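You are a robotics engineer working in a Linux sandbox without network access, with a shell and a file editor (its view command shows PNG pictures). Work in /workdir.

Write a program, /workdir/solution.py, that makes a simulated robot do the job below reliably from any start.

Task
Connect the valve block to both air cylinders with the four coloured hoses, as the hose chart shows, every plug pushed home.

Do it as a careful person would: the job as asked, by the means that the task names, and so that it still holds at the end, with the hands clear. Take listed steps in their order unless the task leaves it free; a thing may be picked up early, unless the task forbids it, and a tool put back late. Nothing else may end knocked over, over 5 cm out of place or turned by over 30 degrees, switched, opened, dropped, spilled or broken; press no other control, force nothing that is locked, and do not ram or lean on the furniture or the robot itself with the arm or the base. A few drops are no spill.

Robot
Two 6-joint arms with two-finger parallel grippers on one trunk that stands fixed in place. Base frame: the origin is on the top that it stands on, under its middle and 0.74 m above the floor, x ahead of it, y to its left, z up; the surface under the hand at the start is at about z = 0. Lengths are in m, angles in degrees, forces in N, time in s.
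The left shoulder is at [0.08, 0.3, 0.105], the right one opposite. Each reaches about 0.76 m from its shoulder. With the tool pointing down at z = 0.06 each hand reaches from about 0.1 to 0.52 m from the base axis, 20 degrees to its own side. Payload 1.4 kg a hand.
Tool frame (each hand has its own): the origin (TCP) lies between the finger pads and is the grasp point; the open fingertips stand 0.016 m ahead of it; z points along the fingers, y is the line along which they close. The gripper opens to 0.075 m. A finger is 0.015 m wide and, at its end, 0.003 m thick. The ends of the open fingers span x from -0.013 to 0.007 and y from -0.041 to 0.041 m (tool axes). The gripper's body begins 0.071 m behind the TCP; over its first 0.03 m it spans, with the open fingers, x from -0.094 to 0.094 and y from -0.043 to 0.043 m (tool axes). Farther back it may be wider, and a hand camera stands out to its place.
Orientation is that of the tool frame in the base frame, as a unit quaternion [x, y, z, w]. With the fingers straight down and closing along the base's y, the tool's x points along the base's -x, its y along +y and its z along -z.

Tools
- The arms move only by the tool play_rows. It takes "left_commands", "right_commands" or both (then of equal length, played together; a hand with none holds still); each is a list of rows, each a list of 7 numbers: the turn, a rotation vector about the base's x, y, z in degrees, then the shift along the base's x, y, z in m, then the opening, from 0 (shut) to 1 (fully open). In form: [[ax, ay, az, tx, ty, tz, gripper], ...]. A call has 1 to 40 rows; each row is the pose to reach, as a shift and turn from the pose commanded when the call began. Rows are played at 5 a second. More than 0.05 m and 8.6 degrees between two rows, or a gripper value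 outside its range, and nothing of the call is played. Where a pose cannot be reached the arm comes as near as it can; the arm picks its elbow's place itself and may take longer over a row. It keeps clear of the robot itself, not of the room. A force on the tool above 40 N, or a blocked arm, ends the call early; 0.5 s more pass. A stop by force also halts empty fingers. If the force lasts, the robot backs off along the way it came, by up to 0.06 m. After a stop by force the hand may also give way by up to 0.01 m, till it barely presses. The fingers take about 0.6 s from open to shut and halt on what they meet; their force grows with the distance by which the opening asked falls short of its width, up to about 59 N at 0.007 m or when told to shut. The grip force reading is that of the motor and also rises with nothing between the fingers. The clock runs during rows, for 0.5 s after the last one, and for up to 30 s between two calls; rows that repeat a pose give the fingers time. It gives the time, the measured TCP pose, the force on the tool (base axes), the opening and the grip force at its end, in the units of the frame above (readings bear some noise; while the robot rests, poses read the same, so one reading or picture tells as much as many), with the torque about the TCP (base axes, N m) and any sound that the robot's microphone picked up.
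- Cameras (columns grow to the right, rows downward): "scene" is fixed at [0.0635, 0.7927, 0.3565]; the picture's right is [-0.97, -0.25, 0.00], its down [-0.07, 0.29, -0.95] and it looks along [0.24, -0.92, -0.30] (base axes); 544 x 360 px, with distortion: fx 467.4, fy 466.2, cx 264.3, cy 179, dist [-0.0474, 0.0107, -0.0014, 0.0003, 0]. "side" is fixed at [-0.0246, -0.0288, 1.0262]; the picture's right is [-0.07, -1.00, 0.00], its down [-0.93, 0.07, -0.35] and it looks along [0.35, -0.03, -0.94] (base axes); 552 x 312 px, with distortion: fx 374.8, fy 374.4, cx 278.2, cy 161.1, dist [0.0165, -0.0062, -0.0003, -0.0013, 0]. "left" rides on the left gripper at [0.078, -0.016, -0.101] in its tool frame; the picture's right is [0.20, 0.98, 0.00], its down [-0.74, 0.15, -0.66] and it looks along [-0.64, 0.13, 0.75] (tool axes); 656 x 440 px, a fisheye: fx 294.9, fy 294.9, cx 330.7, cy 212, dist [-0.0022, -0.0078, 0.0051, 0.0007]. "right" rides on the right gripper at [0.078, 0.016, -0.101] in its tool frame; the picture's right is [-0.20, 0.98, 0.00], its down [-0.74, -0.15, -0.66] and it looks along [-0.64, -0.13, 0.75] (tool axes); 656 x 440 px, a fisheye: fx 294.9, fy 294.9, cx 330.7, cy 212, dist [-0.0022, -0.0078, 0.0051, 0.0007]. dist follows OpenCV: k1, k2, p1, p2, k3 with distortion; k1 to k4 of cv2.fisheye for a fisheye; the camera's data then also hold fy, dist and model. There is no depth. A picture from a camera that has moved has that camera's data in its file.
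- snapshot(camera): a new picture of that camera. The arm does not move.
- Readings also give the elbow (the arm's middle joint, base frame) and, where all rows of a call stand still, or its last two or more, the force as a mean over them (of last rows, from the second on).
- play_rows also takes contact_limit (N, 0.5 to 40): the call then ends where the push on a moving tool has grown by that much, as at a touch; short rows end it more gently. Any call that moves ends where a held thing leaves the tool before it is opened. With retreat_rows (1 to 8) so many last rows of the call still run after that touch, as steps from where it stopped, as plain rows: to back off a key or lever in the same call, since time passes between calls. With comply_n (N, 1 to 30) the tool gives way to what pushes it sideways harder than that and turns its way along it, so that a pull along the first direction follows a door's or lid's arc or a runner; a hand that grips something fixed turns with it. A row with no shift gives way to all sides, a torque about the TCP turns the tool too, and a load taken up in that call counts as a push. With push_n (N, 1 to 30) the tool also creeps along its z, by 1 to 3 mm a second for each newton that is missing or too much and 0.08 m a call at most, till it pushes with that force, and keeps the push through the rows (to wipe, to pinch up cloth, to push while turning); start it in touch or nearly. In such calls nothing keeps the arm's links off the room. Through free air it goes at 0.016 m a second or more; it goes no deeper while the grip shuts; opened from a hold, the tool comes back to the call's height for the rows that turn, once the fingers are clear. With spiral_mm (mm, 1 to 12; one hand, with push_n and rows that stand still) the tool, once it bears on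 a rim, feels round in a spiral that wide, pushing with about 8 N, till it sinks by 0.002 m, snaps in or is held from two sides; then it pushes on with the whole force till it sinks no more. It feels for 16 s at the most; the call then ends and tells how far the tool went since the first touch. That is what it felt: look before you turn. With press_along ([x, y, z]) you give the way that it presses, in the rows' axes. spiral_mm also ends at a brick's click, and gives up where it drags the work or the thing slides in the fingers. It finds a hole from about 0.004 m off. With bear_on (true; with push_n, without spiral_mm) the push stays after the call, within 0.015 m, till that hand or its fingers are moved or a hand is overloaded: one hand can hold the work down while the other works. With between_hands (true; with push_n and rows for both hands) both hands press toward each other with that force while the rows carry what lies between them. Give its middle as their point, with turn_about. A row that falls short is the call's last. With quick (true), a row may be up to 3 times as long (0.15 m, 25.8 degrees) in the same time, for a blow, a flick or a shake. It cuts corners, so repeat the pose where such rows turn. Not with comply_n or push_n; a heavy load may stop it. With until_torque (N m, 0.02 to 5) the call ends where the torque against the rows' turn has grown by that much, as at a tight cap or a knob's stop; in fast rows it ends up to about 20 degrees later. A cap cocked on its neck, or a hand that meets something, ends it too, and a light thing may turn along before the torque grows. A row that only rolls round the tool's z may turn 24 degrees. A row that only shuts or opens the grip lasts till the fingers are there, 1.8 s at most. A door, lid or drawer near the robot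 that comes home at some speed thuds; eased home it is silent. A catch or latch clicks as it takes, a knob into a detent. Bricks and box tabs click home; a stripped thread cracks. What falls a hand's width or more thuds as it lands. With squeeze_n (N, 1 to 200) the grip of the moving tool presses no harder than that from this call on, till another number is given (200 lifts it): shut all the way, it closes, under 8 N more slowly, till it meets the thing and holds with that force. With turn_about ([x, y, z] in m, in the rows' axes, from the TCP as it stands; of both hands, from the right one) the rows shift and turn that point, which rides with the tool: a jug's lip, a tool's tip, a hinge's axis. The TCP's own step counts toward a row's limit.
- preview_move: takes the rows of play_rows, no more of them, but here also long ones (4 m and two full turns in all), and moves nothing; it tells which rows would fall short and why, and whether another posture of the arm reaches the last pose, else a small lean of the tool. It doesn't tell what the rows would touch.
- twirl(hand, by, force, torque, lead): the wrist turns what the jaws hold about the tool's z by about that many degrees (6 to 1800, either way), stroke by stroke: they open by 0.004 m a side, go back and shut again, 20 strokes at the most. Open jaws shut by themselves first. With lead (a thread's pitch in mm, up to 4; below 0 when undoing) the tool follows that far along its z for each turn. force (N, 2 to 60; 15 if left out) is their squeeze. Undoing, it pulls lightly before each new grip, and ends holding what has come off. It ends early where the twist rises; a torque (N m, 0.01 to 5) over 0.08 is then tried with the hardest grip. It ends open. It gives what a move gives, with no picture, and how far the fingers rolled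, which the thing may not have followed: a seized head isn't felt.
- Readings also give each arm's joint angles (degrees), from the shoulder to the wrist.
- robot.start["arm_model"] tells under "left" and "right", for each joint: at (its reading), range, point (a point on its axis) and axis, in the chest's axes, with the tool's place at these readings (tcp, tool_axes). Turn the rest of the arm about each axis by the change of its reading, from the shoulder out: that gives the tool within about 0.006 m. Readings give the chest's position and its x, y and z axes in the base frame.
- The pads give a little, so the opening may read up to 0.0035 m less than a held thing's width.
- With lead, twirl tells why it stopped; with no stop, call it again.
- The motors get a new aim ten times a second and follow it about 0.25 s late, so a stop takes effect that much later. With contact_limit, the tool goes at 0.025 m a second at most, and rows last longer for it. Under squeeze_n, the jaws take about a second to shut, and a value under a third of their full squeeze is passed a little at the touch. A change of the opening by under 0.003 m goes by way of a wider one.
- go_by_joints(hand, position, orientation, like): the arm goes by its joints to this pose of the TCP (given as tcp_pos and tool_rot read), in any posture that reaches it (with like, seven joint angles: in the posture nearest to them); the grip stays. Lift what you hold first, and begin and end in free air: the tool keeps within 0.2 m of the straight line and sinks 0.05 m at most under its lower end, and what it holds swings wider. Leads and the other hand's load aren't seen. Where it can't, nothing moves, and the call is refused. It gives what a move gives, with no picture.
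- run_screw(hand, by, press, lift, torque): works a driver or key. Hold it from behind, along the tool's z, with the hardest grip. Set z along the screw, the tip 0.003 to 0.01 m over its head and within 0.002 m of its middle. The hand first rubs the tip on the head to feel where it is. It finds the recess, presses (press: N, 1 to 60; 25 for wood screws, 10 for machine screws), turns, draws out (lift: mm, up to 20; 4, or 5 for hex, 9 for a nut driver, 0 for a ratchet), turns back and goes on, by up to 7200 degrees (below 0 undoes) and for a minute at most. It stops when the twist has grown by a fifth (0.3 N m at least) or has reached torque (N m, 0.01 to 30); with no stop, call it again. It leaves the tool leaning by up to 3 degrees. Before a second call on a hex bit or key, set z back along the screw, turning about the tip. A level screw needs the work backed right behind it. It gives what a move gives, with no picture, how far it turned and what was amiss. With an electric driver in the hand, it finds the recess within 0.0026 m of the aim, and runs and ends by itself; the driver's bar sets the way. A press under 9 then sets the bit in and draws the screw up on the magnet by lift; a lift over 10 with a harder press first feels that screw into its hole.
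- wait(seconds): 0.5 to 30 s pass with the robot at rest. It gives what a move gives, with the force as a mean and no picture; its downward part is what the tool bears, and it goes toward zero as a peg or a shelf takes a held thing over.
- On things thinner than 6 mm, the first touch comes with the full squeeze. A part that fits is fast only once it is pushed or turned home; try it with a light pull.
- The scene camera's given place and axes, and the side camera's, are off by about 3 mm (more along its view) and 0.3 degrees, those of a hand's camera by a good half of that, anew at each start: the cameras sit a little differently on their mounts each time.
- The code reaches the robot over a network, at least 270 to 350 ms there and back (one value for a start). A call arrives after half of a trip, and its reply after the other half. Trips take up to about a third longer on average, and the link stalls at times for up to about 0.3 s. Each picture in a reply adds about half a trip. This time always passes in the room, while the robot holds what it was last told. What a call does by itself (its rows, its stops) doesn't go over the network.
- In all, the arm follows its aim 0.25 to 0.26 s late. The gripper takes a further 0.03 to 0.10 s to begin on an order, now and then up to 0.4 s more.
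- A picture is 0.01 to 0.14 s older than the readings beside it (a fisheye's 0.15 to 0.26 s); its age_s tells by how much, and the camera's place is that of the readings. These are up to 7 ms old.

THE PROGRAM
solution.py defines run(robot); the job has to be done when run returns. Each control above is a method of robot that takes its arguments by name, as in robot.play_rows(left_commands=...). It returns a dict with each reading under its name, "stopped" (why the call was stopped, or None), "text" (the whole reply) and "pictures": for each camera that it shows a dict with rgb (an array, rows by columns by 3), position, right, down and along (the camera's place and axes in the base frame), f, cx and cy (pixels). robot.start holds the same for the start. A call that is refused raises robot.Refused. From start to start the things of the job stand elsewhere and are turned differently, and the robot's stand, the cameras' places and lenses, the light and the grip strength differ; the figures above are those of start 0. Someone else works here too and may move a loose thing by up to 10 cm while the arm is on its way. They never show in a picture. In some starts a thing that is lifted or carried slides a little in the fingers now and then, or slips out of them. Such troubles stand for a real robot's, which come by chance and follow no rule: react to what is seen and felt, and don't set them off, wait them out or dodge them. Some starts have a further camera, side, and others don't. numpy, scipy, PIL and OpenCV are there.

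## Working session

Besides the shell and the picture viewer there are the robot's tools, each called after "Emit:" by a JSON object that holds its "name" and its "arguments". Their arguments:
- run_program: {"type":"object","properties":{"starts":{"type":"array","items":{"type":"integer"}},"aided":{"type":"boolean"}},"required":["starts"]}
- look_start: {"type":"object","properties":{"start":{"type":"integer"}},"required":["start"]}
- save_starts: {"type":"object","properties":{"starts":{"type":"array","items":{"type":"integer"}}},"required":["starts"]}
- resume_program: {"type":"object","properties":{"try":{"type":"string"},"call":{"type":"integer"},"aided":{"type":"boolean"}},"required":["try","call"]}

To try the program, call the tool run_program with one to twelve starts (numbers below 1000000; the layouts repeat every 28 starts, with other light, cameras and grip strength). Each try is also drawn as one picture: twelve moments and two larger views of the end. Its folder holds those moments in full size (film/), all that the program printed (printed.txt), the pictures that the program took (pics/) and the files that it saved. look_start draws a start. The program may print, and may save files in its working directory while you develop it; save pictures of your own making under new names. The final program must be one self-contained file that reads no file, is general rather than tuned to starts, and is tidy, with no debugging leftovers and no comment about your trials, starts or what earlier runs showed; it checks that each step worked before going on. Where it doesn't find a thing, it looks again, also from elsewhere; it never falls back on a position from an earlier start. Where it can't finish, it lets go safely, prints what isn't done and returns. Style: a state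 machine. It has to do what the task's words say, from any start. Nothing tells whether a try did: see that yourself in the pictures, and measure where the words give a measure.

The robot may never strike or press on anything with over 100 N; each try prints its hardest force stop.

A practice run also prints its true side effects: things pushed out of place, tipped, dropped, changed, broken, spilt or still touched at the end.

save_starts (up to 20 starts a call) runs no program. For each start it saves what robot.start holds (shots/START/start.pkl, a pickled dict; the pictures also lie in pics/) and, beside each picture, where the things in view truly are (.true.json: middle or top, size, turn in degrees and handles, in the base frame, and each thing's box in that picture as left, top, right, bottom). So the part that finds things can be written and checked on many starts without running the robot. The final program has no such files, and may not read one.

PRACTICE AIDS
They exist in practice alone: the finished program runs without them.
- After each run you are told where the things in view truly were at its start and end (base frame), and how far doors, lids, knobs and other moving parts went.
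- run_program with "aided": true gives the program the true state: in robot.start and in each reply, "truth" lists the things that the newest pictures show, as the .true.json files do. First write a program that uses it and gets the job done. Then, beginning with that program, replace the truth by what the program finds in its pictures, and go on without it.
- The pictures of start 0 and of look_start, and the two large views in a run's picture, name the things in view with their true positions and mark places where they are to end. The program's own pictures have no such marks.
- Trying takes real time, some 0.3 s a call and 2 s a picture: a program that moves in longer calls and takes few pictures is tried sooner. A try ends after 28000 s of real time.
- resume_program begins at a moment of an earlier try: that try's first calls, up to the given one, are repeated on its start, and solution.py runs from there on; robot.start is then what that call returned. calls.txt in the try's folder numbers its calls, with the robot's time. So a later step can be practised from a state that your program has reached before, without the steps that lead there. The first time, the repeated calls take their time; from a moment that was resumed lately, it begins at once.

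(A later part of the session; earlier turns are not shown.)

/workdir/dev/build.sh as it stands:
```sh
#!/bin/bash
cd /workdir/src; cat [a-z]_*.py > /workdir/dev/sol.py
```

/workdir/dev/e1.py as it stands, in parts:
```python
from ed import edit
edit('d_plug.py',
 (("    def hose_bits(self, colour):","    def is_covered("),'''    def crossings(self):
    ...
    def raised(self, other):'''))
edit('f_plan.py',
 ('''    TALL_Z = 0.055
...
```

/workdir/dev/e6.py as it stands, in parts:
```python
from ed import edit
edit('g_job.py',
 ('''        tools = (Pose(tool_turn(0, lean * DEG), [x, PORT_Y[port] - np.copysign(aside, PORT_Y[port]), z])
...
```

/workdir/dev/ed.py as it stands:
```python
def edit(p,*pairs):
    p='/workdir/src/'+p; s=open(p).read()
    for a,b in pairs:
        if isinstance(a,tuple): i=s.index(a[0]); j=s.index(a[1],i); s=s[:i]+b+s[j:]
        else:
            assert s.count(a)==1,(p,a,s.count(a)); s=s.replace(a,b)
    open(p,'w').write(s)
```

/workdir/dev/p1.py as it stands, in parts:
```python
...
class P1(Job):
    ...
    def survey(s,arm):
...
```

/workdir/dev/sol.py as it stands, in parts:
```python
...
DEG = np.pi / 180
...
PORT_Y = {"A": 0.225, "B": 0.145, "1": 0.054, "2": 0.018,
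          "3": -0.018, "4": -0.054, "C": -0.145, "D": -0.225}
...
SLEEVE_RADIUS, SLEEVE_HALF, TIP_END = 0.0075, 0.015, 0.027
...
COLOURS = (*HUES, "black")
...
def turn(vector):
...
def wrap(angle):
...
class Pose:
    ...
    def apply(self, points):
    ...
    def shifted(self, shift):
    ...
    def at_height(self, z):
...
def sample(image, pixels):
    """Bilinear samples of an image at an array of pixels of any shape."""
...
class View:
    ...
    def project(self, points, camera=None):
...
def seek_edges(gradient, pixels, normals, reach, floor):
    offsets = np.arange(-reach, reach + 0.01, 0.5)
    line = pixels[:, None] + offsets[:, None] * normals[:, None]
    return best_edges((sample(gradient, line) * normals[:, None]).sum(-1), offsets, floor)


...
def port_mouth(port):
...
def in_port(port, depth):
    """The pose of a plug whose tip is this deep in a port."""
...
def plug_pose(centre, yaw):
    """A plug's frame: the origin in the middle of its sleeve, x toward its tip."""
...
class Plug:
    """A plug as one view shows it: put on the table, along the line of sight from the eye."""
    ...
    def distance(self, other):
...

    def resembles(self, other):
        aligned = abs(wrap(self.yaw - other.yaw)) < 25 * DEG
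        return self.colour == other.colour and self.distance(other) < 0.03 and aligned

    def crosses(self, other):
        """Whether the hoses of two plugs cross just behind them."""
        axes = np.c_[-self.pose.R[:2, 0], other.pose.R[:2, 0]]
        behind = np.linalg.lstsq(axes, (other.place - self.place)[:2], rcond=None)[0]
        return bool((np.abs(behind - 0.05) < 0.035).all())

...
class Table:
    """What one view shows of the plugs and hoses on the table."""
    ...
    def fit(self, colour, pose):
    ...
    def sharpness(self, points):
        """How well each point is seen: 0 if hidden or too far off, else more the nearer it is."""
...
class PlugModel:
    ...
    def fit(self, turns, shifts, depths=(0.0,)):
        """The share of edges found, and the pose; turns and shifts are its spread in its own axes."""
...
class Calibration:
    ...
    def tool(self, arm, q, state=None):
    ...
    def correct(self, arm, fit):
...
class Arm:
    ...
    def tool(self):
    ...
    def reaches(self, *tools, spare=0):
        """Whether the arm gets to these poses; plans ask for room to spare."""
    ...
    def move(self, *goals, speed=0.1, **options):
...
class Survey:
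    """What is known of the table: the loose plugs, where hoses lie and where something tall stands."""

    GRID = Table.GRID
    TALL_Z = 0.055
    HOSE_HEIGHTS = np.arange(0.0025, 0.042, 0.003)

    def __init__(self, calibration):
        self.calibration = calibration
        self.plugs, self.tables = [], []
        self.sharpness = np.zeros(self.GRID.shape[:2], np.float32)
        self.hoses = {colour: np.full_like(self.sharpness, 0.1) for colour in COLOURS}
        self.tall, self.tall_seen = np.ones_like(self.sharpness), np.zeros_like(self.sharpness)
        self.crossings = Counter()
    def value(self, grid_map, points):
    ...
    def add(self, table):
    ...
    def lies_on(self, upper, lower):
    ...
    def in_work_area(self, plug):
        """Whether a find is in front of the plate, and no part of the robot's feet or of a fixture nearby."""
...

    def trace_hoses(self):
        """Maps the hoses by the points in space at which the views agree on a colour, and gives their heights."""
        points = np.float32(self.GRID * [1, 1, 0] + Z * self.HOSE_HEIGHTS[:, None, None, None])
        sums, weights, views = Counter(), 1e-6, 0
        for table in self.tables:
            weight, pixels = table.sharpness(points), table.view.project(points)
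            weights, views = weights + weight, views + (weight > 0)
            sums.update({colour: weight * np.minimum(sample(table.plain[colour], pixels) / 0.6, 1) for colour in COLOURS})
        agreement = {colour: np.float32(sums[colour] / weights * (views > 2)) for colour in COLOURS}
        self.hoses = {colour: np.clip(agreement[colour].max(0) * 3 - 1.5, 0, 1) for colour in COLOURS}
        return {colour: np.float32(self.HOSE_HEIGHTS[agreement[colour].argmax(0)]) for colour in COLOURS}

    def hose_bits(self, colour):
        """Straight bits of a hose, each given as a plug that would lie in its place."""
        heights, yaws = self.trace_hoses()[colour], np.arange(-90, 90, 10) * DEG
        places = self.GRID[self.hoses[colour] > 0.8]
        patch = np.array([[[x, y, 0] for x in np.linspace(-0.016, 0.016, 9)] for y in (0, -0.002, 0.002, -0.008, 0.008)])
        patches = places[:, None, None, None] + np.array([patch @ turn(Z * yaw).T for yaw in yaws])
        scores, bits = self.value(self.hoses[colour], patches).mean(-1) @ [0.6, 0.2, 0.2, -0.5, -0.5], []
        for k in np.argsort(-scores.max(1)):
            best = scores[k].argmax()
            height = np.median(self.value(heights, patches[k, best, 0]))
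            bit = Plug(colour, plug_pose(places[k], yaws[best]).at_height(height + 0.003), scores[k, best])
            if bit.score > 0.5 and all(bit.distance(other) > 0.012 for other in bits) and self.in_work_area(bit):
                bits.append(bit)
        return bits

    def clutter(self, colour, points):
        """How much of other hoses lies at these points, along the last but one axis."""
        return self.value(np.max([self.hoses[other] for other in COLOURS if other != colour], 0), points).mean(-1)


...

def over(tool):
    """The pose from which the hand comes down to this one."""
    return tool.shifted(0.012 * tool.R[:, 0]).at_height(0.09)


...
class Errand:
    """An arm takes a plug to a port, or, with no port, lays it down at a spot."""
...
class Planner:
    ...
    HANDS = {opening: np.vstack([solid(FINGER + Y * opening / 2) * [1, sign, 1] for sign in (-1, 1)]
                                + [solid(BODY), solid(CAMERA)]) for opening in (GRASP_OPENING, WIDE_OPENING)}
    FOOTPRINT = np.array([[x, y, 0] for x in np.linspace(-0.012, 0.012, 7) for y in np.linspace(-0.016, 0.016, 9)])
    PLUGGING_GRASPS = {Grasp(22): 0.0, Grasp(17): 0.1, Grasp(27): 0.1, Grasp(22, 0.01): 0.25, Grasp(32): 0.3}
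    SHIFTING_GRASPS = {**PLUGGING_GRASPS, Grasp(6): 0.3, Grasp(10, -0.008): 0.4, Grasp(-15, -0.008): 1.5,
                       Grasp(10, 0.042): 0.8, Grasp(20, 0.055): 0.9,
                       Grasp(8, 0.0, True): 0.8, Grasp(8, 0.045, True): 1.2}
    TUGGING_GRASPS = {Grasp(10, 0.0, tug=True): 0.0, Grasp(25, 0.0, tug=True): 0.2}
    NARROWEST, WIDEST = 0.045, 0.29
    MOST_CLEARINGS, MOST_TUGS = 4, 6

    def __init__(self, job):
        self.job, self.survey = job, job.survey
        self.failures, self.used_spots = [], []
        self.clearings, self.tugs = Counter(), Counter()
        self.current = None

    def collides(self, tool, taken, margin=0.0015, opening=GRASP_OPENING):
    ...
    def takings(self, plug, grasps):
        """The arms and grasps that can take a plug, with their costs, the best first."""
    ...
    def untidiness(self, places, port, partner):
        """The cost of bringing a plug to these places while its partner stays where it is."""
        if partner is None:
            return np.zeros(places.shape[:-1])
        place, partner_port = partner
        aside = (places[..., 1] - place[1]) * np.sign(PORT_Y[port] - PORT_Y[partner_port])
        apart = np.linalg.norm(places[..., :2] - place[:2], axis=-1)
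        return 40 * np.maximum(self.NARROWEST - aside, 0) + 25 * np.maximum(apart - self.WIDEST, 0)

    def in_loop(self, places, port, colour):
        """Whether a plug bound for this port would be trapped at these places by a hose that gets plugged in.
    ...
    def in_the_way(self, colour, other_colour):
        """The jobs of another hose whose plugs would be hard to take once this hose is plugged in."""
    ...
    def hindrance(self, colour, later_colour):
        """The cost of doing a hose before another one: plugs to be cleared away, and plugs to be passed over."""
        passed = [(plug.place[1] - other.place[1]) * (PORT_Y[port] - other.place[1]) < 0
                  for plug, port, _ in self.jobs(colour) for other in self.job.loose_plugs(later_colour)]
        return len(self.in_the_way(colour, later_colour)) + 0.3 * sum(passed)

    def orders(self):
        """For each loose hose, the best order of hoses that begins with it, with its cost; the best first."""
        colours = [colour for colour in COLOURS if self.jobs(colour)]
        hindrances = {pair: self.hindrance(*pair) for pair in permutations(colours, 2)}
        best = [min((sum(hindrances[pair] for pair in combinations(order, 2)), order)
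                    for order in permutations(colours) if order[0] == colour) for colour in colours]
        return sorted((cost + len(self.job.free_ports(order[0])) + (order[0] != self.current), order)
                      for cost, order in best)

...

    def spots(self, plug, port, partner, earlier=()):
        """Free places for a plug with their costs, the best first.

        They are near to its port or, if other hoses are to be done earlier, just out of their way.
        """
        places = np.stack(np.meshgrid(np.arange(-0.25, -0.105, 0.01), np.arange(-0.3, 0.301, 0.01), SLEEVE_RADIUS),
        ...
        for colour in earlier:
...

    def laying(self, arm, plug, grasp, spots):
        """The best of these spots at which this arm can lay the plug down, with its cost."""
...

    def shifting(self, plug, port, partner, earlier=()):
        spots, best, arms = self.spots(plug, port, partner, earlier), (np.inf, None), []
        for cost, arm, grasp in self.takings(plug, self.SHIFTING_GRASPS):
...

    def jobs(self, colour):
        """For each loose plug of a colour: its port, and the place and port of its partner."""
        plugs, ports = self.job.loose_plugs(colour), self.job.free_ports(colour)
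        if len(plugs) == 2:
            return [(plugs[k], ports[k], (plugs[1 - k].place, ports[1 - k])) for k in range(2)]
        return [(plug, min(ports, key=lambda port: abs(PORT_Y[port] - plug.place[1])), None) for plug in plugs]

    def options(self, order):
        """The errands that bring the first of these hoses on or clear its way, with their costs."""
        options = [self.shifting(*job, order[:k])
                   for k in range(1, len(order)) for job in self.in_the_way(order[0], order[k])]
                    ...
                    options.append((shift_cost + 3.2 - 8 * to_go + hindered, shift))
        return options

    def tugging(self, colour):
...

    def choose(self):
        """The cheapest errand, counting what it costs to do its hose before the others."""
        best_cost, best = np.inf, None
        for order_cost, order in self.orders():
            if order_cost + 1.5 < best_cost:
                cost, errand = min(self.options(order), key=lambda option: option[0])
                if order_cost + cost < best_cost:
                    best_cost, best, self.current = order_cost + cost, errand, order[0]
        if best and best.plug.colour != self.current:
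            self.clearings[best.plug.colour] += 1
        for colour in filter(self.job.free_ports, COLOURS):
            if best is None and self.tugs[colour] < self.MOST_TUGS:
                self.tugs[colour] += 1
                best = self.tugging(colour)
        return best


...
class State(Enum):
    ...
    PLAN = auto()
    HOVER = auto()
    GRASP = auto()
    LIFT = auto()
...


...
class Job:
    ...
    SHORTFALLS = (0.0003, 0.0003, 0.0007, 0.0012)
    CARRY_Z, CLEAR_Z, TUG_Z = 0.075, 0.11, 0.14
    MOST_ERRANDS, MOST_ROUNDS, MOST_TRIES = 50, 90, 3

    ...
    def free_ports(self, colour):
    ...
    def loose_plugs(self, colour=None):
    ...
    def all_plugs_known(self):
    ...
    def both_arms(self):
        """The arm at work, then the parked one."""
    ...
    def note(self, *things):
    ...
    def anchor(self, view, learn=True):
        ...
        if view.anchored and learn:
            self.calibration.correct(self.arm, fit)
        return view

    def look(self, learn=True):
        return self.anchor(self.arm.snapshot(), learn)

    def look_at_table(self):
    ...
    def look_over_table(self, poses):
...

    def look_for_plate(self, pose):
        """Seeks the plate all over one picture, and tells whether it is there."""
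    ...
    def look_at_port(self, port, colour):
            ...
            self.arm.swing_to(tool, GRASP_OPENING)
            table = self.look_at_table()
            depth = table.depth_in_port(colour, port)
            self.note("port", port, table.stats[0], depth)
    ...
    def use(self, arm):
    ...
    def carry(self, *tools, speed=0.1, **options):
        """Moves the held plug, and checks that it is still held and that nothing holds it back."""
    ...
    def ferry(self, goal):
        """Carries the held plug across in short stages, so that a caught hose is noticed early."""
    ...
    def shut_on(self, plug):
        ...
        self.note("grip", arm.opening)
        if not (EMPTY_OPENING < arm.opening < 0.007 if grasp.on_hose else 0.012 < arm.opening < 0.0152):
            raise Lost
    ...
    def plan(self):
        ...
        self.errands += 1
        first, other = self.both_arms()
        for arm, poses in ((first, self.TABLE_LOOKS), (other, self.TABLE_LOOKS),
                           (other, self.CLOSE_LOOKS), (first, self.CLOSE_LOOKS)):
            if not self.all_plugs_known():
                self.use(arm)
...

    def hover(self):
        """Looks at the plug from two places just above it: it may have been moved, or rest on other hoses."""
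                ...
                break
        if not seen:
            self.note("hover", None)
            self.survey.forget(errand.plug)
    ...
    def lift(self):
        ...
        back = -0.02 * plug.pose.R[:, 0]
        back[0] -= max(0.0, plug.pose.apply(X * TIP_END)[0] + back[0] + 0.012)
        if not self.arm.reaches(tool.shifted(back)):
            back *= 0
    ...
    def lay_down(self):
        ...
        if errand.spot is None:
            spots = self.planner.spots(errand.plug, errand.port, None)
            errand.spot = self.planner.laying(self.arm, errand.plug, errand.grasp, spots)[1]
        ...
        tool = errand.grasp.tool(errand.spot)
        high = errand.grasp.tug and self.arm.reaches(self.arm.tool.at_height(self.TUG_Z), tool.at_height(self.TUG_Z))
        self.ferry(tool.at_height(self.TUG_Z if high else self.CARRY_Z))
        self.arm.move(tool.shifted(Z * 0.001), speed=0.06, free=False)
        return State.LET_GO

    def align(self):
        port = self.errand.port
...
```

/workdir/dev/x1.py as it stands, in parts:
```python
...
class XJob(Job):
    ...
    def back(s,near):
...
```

View /workdir/dev/z.png

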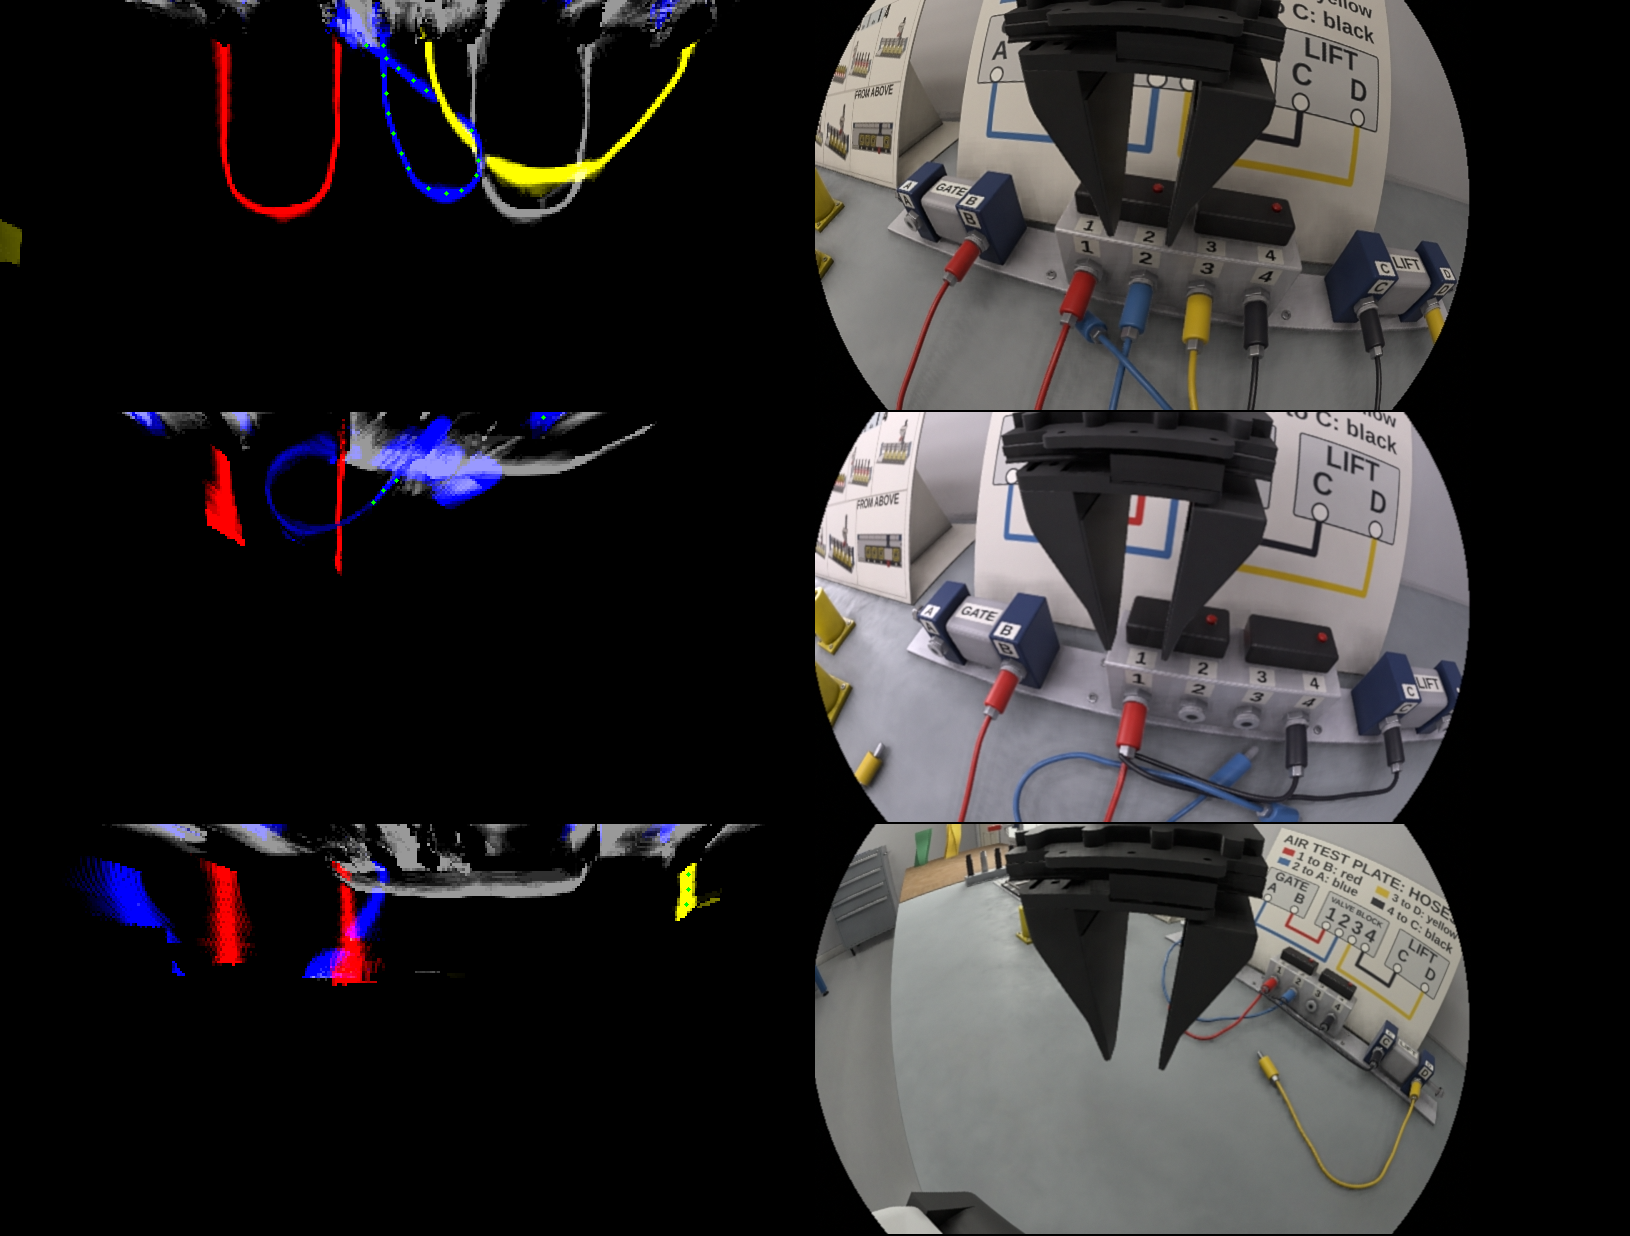

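```bash
cd /workdir/dev; cat > e2.py <<'EOF'
from ed import edit
edit('f_plan.py',
 ("np.arange(0.0025, 0.042, 0.003)","np.arange(0.0025, 0.048, 0.003)"),
 (("    def trace_hoses(self):","    def clutter("),'''    def trace_hoses(self):
        """Maps the hoses by the points in space at which the views agree on a colour, and gives their heights."""
        points = np.float32(self.GRID * [1, 1, 0] + Z * self.HOSE_HEIGHTS[:, None, None, None])
        amounts, weights, views = np.zeros((len(COLOURS), *points.shape[:-1]), np.float32), 1e-6, 0
        for table in self.tables:
            weight, pixels = table.sharpness(points), table.view.project(points)
            weights, views = weights + weight, views + (weight > 0)
            amounts += [weight * np.minimum(sample(table.plain[colour], pixels) / 0.6, 1) for colour in COLOURS]
        agreement = amounts / weights * (views > 2)
        self.hoses = dict(zip(COLOURS, np.clip(3 * agreement.max(1) - 1.5, 0, 1)))
        return dict(zip(COLOURS, np.float32(self.HOSE_HEIGHTS[agreement.argmax(1)])))

    def hose_bits(self, colour):
        """Straight bits of a hose, each given as a plug that would lie in its place."""
        heights, yaws = self.trace_hoses()[colour], np.arange(-90, 90, 10) * DEG
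        places = self.GRID[self.hoses[colour] > 0.8]
        patch = np.array([[[x, y, 0] for x in np.linspace(-16, 16, 9)] for y in (0, -2, 2, -8, 8)]) / 1000
        patches = places[:, None, None, None] + np.array([patch @ turn(Z * yaw).T for yaw in yaws])
        scores, bits = self.value(self.hoses[colour], patches).mean(-1) @ [0.6, 0.2, 0.2, -0.5, -0.5], []
        for k in np.argsort(-scores.max(1)):
            best = scores[k].argmax()
            height = max(np.median(self.value(heights, patches[k, best, 0])) + 0.003, SLEEVE_RADIUS)
            bit = Plug(colour, plug_pose(places[k], yaws[best]).at_height(height), scores[k, best])
            if bit.score > 0.5 and all(bit.distance(other) > 0.012 for other in bits) and self.in_work_area(bit):
                bits.append(bit)
        return bits

'''),
 ('''    NARROWEST, WIDEST = 0.045, 0.29
''','''    SPOTS = np.array([[x, y, SLEEVE_RADIUS] for x in np.arange(-25, -10) / 100 for y in np.arange(-30, 31) / 100])
    NARROWEST, WIDEST = 0.045, 0.29
'''),
 ('''        aside = (places[..., 1] - place[1]) * np.sign(PORT_Y[port] - PORT_Y[partner_port])
        apart = np.linalg.norm(places[..., :2] - place[:2], axis=-1)
        return 40 * np.maximum(self.NARROWEST - aside, 0) + 25 * np.maximum(apart - self.WIDEST, 0)
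''','''        aside = (places - place)[..., 1] * np.sign(PORT_Y[port] - PORT_Y[partner_port])
        apart = np.linalg.norm((places - place)[..., :2], axis=-1)
        return 40 * (np.maximum(self.NARROWEST - aside, 0) + np.maximum(apart - self.WIDEST, 0))
'''),
 ('''        """The cost of doing a hose before another one: plugs to be cleared away, and plugs to be passed over."""
''','''        """The cost of doing a hose before another one that is in its way, is passed over or lies on it."""
'''),
 ('''        return len(self.in_the_way(colour, later_colour)) + 0.3 * sum(passed)
''','''        return len(self.in_the_way(colour, later_colour)) + 0.3 * sum(passed) \\
            + 3 * self.survey.lies_on(later_colour, colour)
'''),
 ("colours = [colour for colour in COLOURS if self.jobs(colour)]","colours = list(filter(self.job.free_ports, COLOURS))"),
 ("(cost + len(self.job.free_ports(order[0])) + (order[0] != self.current), order)","(cost + 4 * len(self.job.free_ports(order[0])) + (order[0] != self.current), order)"),
 (("    def spots(self, plug","    def laying("),'''    def spots(self, plug, cost):
        """Places for a plug, the best first, with these costs and those of lying among other things."""
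        cost = cost + 6 * self.survey.clutter(plug.colour, self.SPOTS[:, None] + self.FOOTPRINT * [2.5, 1.4, 1])
        cost += 2 * (np.linalg.norm(self.SPOTS - plug.place, axis=1) < 0.04)
        for colour, place in self.used_spots:
            cost += 0.7 * (colour == plug.colour) * (np.linalg.norm(self.SPOTS - place, axis=1) < 0.04)
        for other in self.job.loose_plugs():
            if other is not plug:
                cost += 40 * np.maximum(0.05 - np.linalg.norm(self.SPOTS - other.place, axis=1), 0)
        return [(cost[k], self.SPOTS[k]) for k in np.argsort(cost)[:240:3]]

    def plug_spots(self, plug, port, partner=None, earlier=()):
        """Places near to a plug's port or, if other hoses are to be done earlier, just out of their way."""
        to_go = np.abs(self.SPOTS[:, 1] - PORT_Y[port])
        cost = self.untidiness(self.SPOTS, port, partner) + 2 * np.abs(self.SPOTS[:, 0] + 0.14)
        cost += 5 * np.linalg.norm(self.SPOTS - plug.place, axis=1) + to_go if earlier else 8 * to_go
        for colour in earlier:
            cost += (3 if colour == earlier[0] else 1) * self.in_loop(self.SPOTS + X * 0.02, port, colour)
        if partner and not earlier:
            cost += np.minimum(self.untidiness(port_mouth(partner[1]) - X * TIP_END, partner[1], (self.SPOTS, port)),
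                               min(self.untidiness(in_port(port, 0).p, port, partner), 1.0))
        return self.spots(plug, cost)

'''),
 ("spots, best, arms = self.spots(plug, port, partner, earlier)","spots, best, arms = self.plug_spots(plug, port, partner, earlier)"),
 ('''        if len(plugs) == 2:
''','''        if len(plugs) == 2:
            plugs = plugs[::-1] if plugs[0].crosses(plugs[1]) else plugs
'''),
 ('''        """The errands that bring the first of these hoses on or clear its way, with their costs."""
''','''        """The errands that bring the first of these hoses on or clear its way, with their costs; None for a tug."""
'''),
 (("        return options\n","    def choose("),'''        if all(cost > 5 + hindered for cost, _ in options) and self.tugs[order[0]] < self.MOST_TUGS:
            options.append((4 + 2 * self.tugs[order[0]], None))
        return options

    def tugging(self):
        """The way out for a plug that is hidden, caught or out of reach: its hose is drawn into the open."""
        colour = self.current
        self.tugs[colour] += 1
        bits, port = self.survey.hose_bits(colour), self.job.free_ports(colour)[0]
        ends = [port_mouth(each) for each in self.job.chart[colour] if each in self.job.plugged]
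        lengths = way_lengths(ends + [bit.place for bit in bits])[1:] if ends else np.zeros(len(bits))
        choices = [(3 * cost - 10 * length, length, bit, arm, grasp)
                   for bit, length in zip(bits, lengths) for cost, arm, grasp in self.takings(bit, self.TUGGING_GRASPS)]
        for _, length, bit, arm, grasp in sorted(choices, key=lambda choice: choice[0])[:5]:
            cost = 3 * np.abs(self.SPOTS[:, 1] - PORT_Y[port]) + 15 * np.abs(self.SPOTS[:, 0] + 0.23)
            for end in ends:
                cost += 60 * np.maximum(np.linalg.norm(self.SPOTS - end, axis=1) - length, 0)
            spot = self.laying(arm, bit, grasp, self.spots(bit, cost))[1]
            if spot:
                return Errand(arm, bit, grasp, spot=spot)
        return None

'''),
 (("    def choose(","        return best\n"),'''    def choose(self):
        """The cheapest errand, counting what it costs to do its hose before the others.

        Where there is none, the current hose is the one to be tugged at, or None if nothing is left to try.
        """
        best_cost, best, orders, self.current = np.inf, None, self.orders(), None
        for order_cost, order in orders:
            if order_cost + 1.5 < best_cost:
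                for cost, errand in self.options(order):
                    if order_cost + cost < best_cost:
                        best_cost, best, self.current = order_cost + cost, errand, order[0]
        if best and best.plug.colour != self.current:
            self.clearings[best.plug.colour] += 1
'''),
 ('''def over(tool):''','''def way_lengths(places):
    """How far each of some places along a hose is from the first one."""
    tree = minimum_spanning_tree(np.linalg.norm(np.array(places) - np.array(places)[:, None], axis=-1))
    return shortest_path(tree, directed=False, indices=0)


def over(tool):'''))
edit('g_job.py',
 ("    HOVER = auto()\n","    TRACE_HOSE = auto()\n    HOVER = auto()\n"),
 ("0.075, 0.11, 0.14","0.075, 0.11, 0.16"),
 ('''    def look_for_plate(self, pose):''','''    def look_all_over(self, enough):
        """Looks over the table with both hands, from one group of places after another, until that is enough."""
        first, other = self.both_arms()
        for arm, poses in ((first, self.TABLE_LOOKS), (other, self.TABLE_LOOKS),
                           (other, self.CLOSE_LOOKS), (first, self.CLOSE_LOOKS)):
            if not enough():
                self.use(arm)
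                self.look_over_table(poses)

    def look_for_plate(self, pose):'''),
 ('''            self.calibration.correct(self.arm, fit)
        return fit.count > 0
''','''            self.calibration.correct(self.arm, fit)
            view.camera = fit.camera
            self.survey.add(Table(view, self.plugged))
        return fit.count > 0
'''),
 (("        first, other = self.both_arms()\n        for arm, poses in ((first, self.TABLE_LOOKS), (other, self.TABLE_LOOKS),\n                           (other, self.CLOSE_LOOKS), (first, self.CLOSE_LOOKS)):\n            if not self.all_plugs_known()","    def hover("),
 '''        self.look_all_over(self.all_plugs_known)
        self.errand = self.planner.choose()
        return State.HOVER if self.errand else State.TRACE_HOSE if self.planner.current else State.INSPECT

    def trace_hose(self):
        """Finds a bit to tug at on a hose whose plug can't be taken, with views from all around."""
        if self.all_plugs_known():
            self.look_all_over(lambda: False)
        self.errand = self.planner.tugging()
        return State.HOVER if self.errand else State.PLAN

'''),
 (('''            table = self.look_at_table()
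            finds = table.hose_bits''','''        if not seen:
            self.note("hover", None)'''),'''            seen += errand.plug.found_among(self.look_at_table().plugs)
            if len(seen) == 2 and not errand.grasp.tug:
                break
        if errand.grasp.tug:
            seen = errand.plug.found_among(self.survey.hose_bits(errand.plug.colour))
'''),
 ("EMPTY_OPENING < arm.opening < 0.007","EMPTY_OPENING < arm.opening < 0.004"),
 ("spots = self.planner.spots(errand.plug, errand.port, None)","spots = self.planner.plug_spots(errand.plug, errand.port)"),
 (("        high = errand.grasp.tug and","        return State.LET_GO\n\n    def align"),'''        high = tool.shifted(X * 0.07).at_height(self.TUG_Z)
        if errand.grasp.tug and self.arm.reaches(self.arm.tool.at_height(self.TUG_Z), high):
            self.ferry(high)
            self.carry(tool.at_height(self.CARRY_Z))
        else:
            self.ferry(tool.at_height(self.CARRY_Z))
        self.arm.move(tool.shifted(Z * 0.001), speed=0.06, free=False)
'''),
 ('''        back[0] -= max(0.0, plug.pose.apply(X * TIP_END)[0] + back[0] + 0.012)
''','''        back[0] -= max(0.03 * self.errand.grasp.tug, plug.pose.apply(X * TIP_END)[0] + back[0] + 0.012)
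'''))
edit('d_plug.py',
 (("    def resembles(self, other):","    def crosses("),'''    def found_among(self, finds):
        """The find that is most like this plug, in a list that is empty if none is."""
        alike = [find for find in finds if find.colour == self.colour and self.distance(find) < 0.03
                 and abs(wrap(self.yaw - find.yaw)) < 25 * DEG]
        return sorted(alike, key=lambda find: 30 * self.distance(find) - find.score)[:1]

'''))
EOF
python3 e2.py; bash build.sh; grep -n "resembles\|\.spots(" sol.py; sed -n '/def hover/,/return State.GRASP/p' sol.py
```

```text
1355:        return self.spots(plug, cost)
1413:            spot = self.laying(arm, bit, grasp, self.spots(bit, cost))[1]
    def hover(self):
        """Looks at the plug from two places just above it: it may have been moved, or rest on other hoses."""
        errand, seen = self.errand, []
        self.use(errand.arm)
        above = over(errand.grasp.tool(errand.plug.pose))
        aside = 0.045 * above.R[:, 1] * np.sign(above.R[:, 1] @ (self.arm.tool.p - above.p) + 1e-9)
        for tool in filter(self.arm.reaches, (above.shifted(aside), above, above.shifted(-aside))):
            self.arm.swing_to(tool, WIDE_OPENING)
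            seen += errand.plug.found_among(self.look_at_table().plugs)
            if len(seen) == 2 and not errand.grasp.tug:
                break
        if errand.grasp.tug:
            seen = errand.plug.found_among(self.survey.hose_bits(errand.plug.colour))
        if not seen:
            self.note("hover", None)
            self.survey.forget(errand.plug)
            raise Lost
        plug = seen[1].raised(seen[0]) if len(seen) == 2 else seen[0]
        self.note("hover", (plug.place, plug.yaw / DEG, plug.score), len(seen), seen[0].place - seen[-1].place)
        if plug.covered > errand.plug.covered:
            errand.plug.covered = True
            self.note("changed", plug.covered)
            raise Lost
        if not self.planner.can_go(self.arm, errand.grasp.tool(plug.pose), self.plugged, spare=0):
            raise OutOfReach
        errand.plug = plug
        return State.GRASP
```

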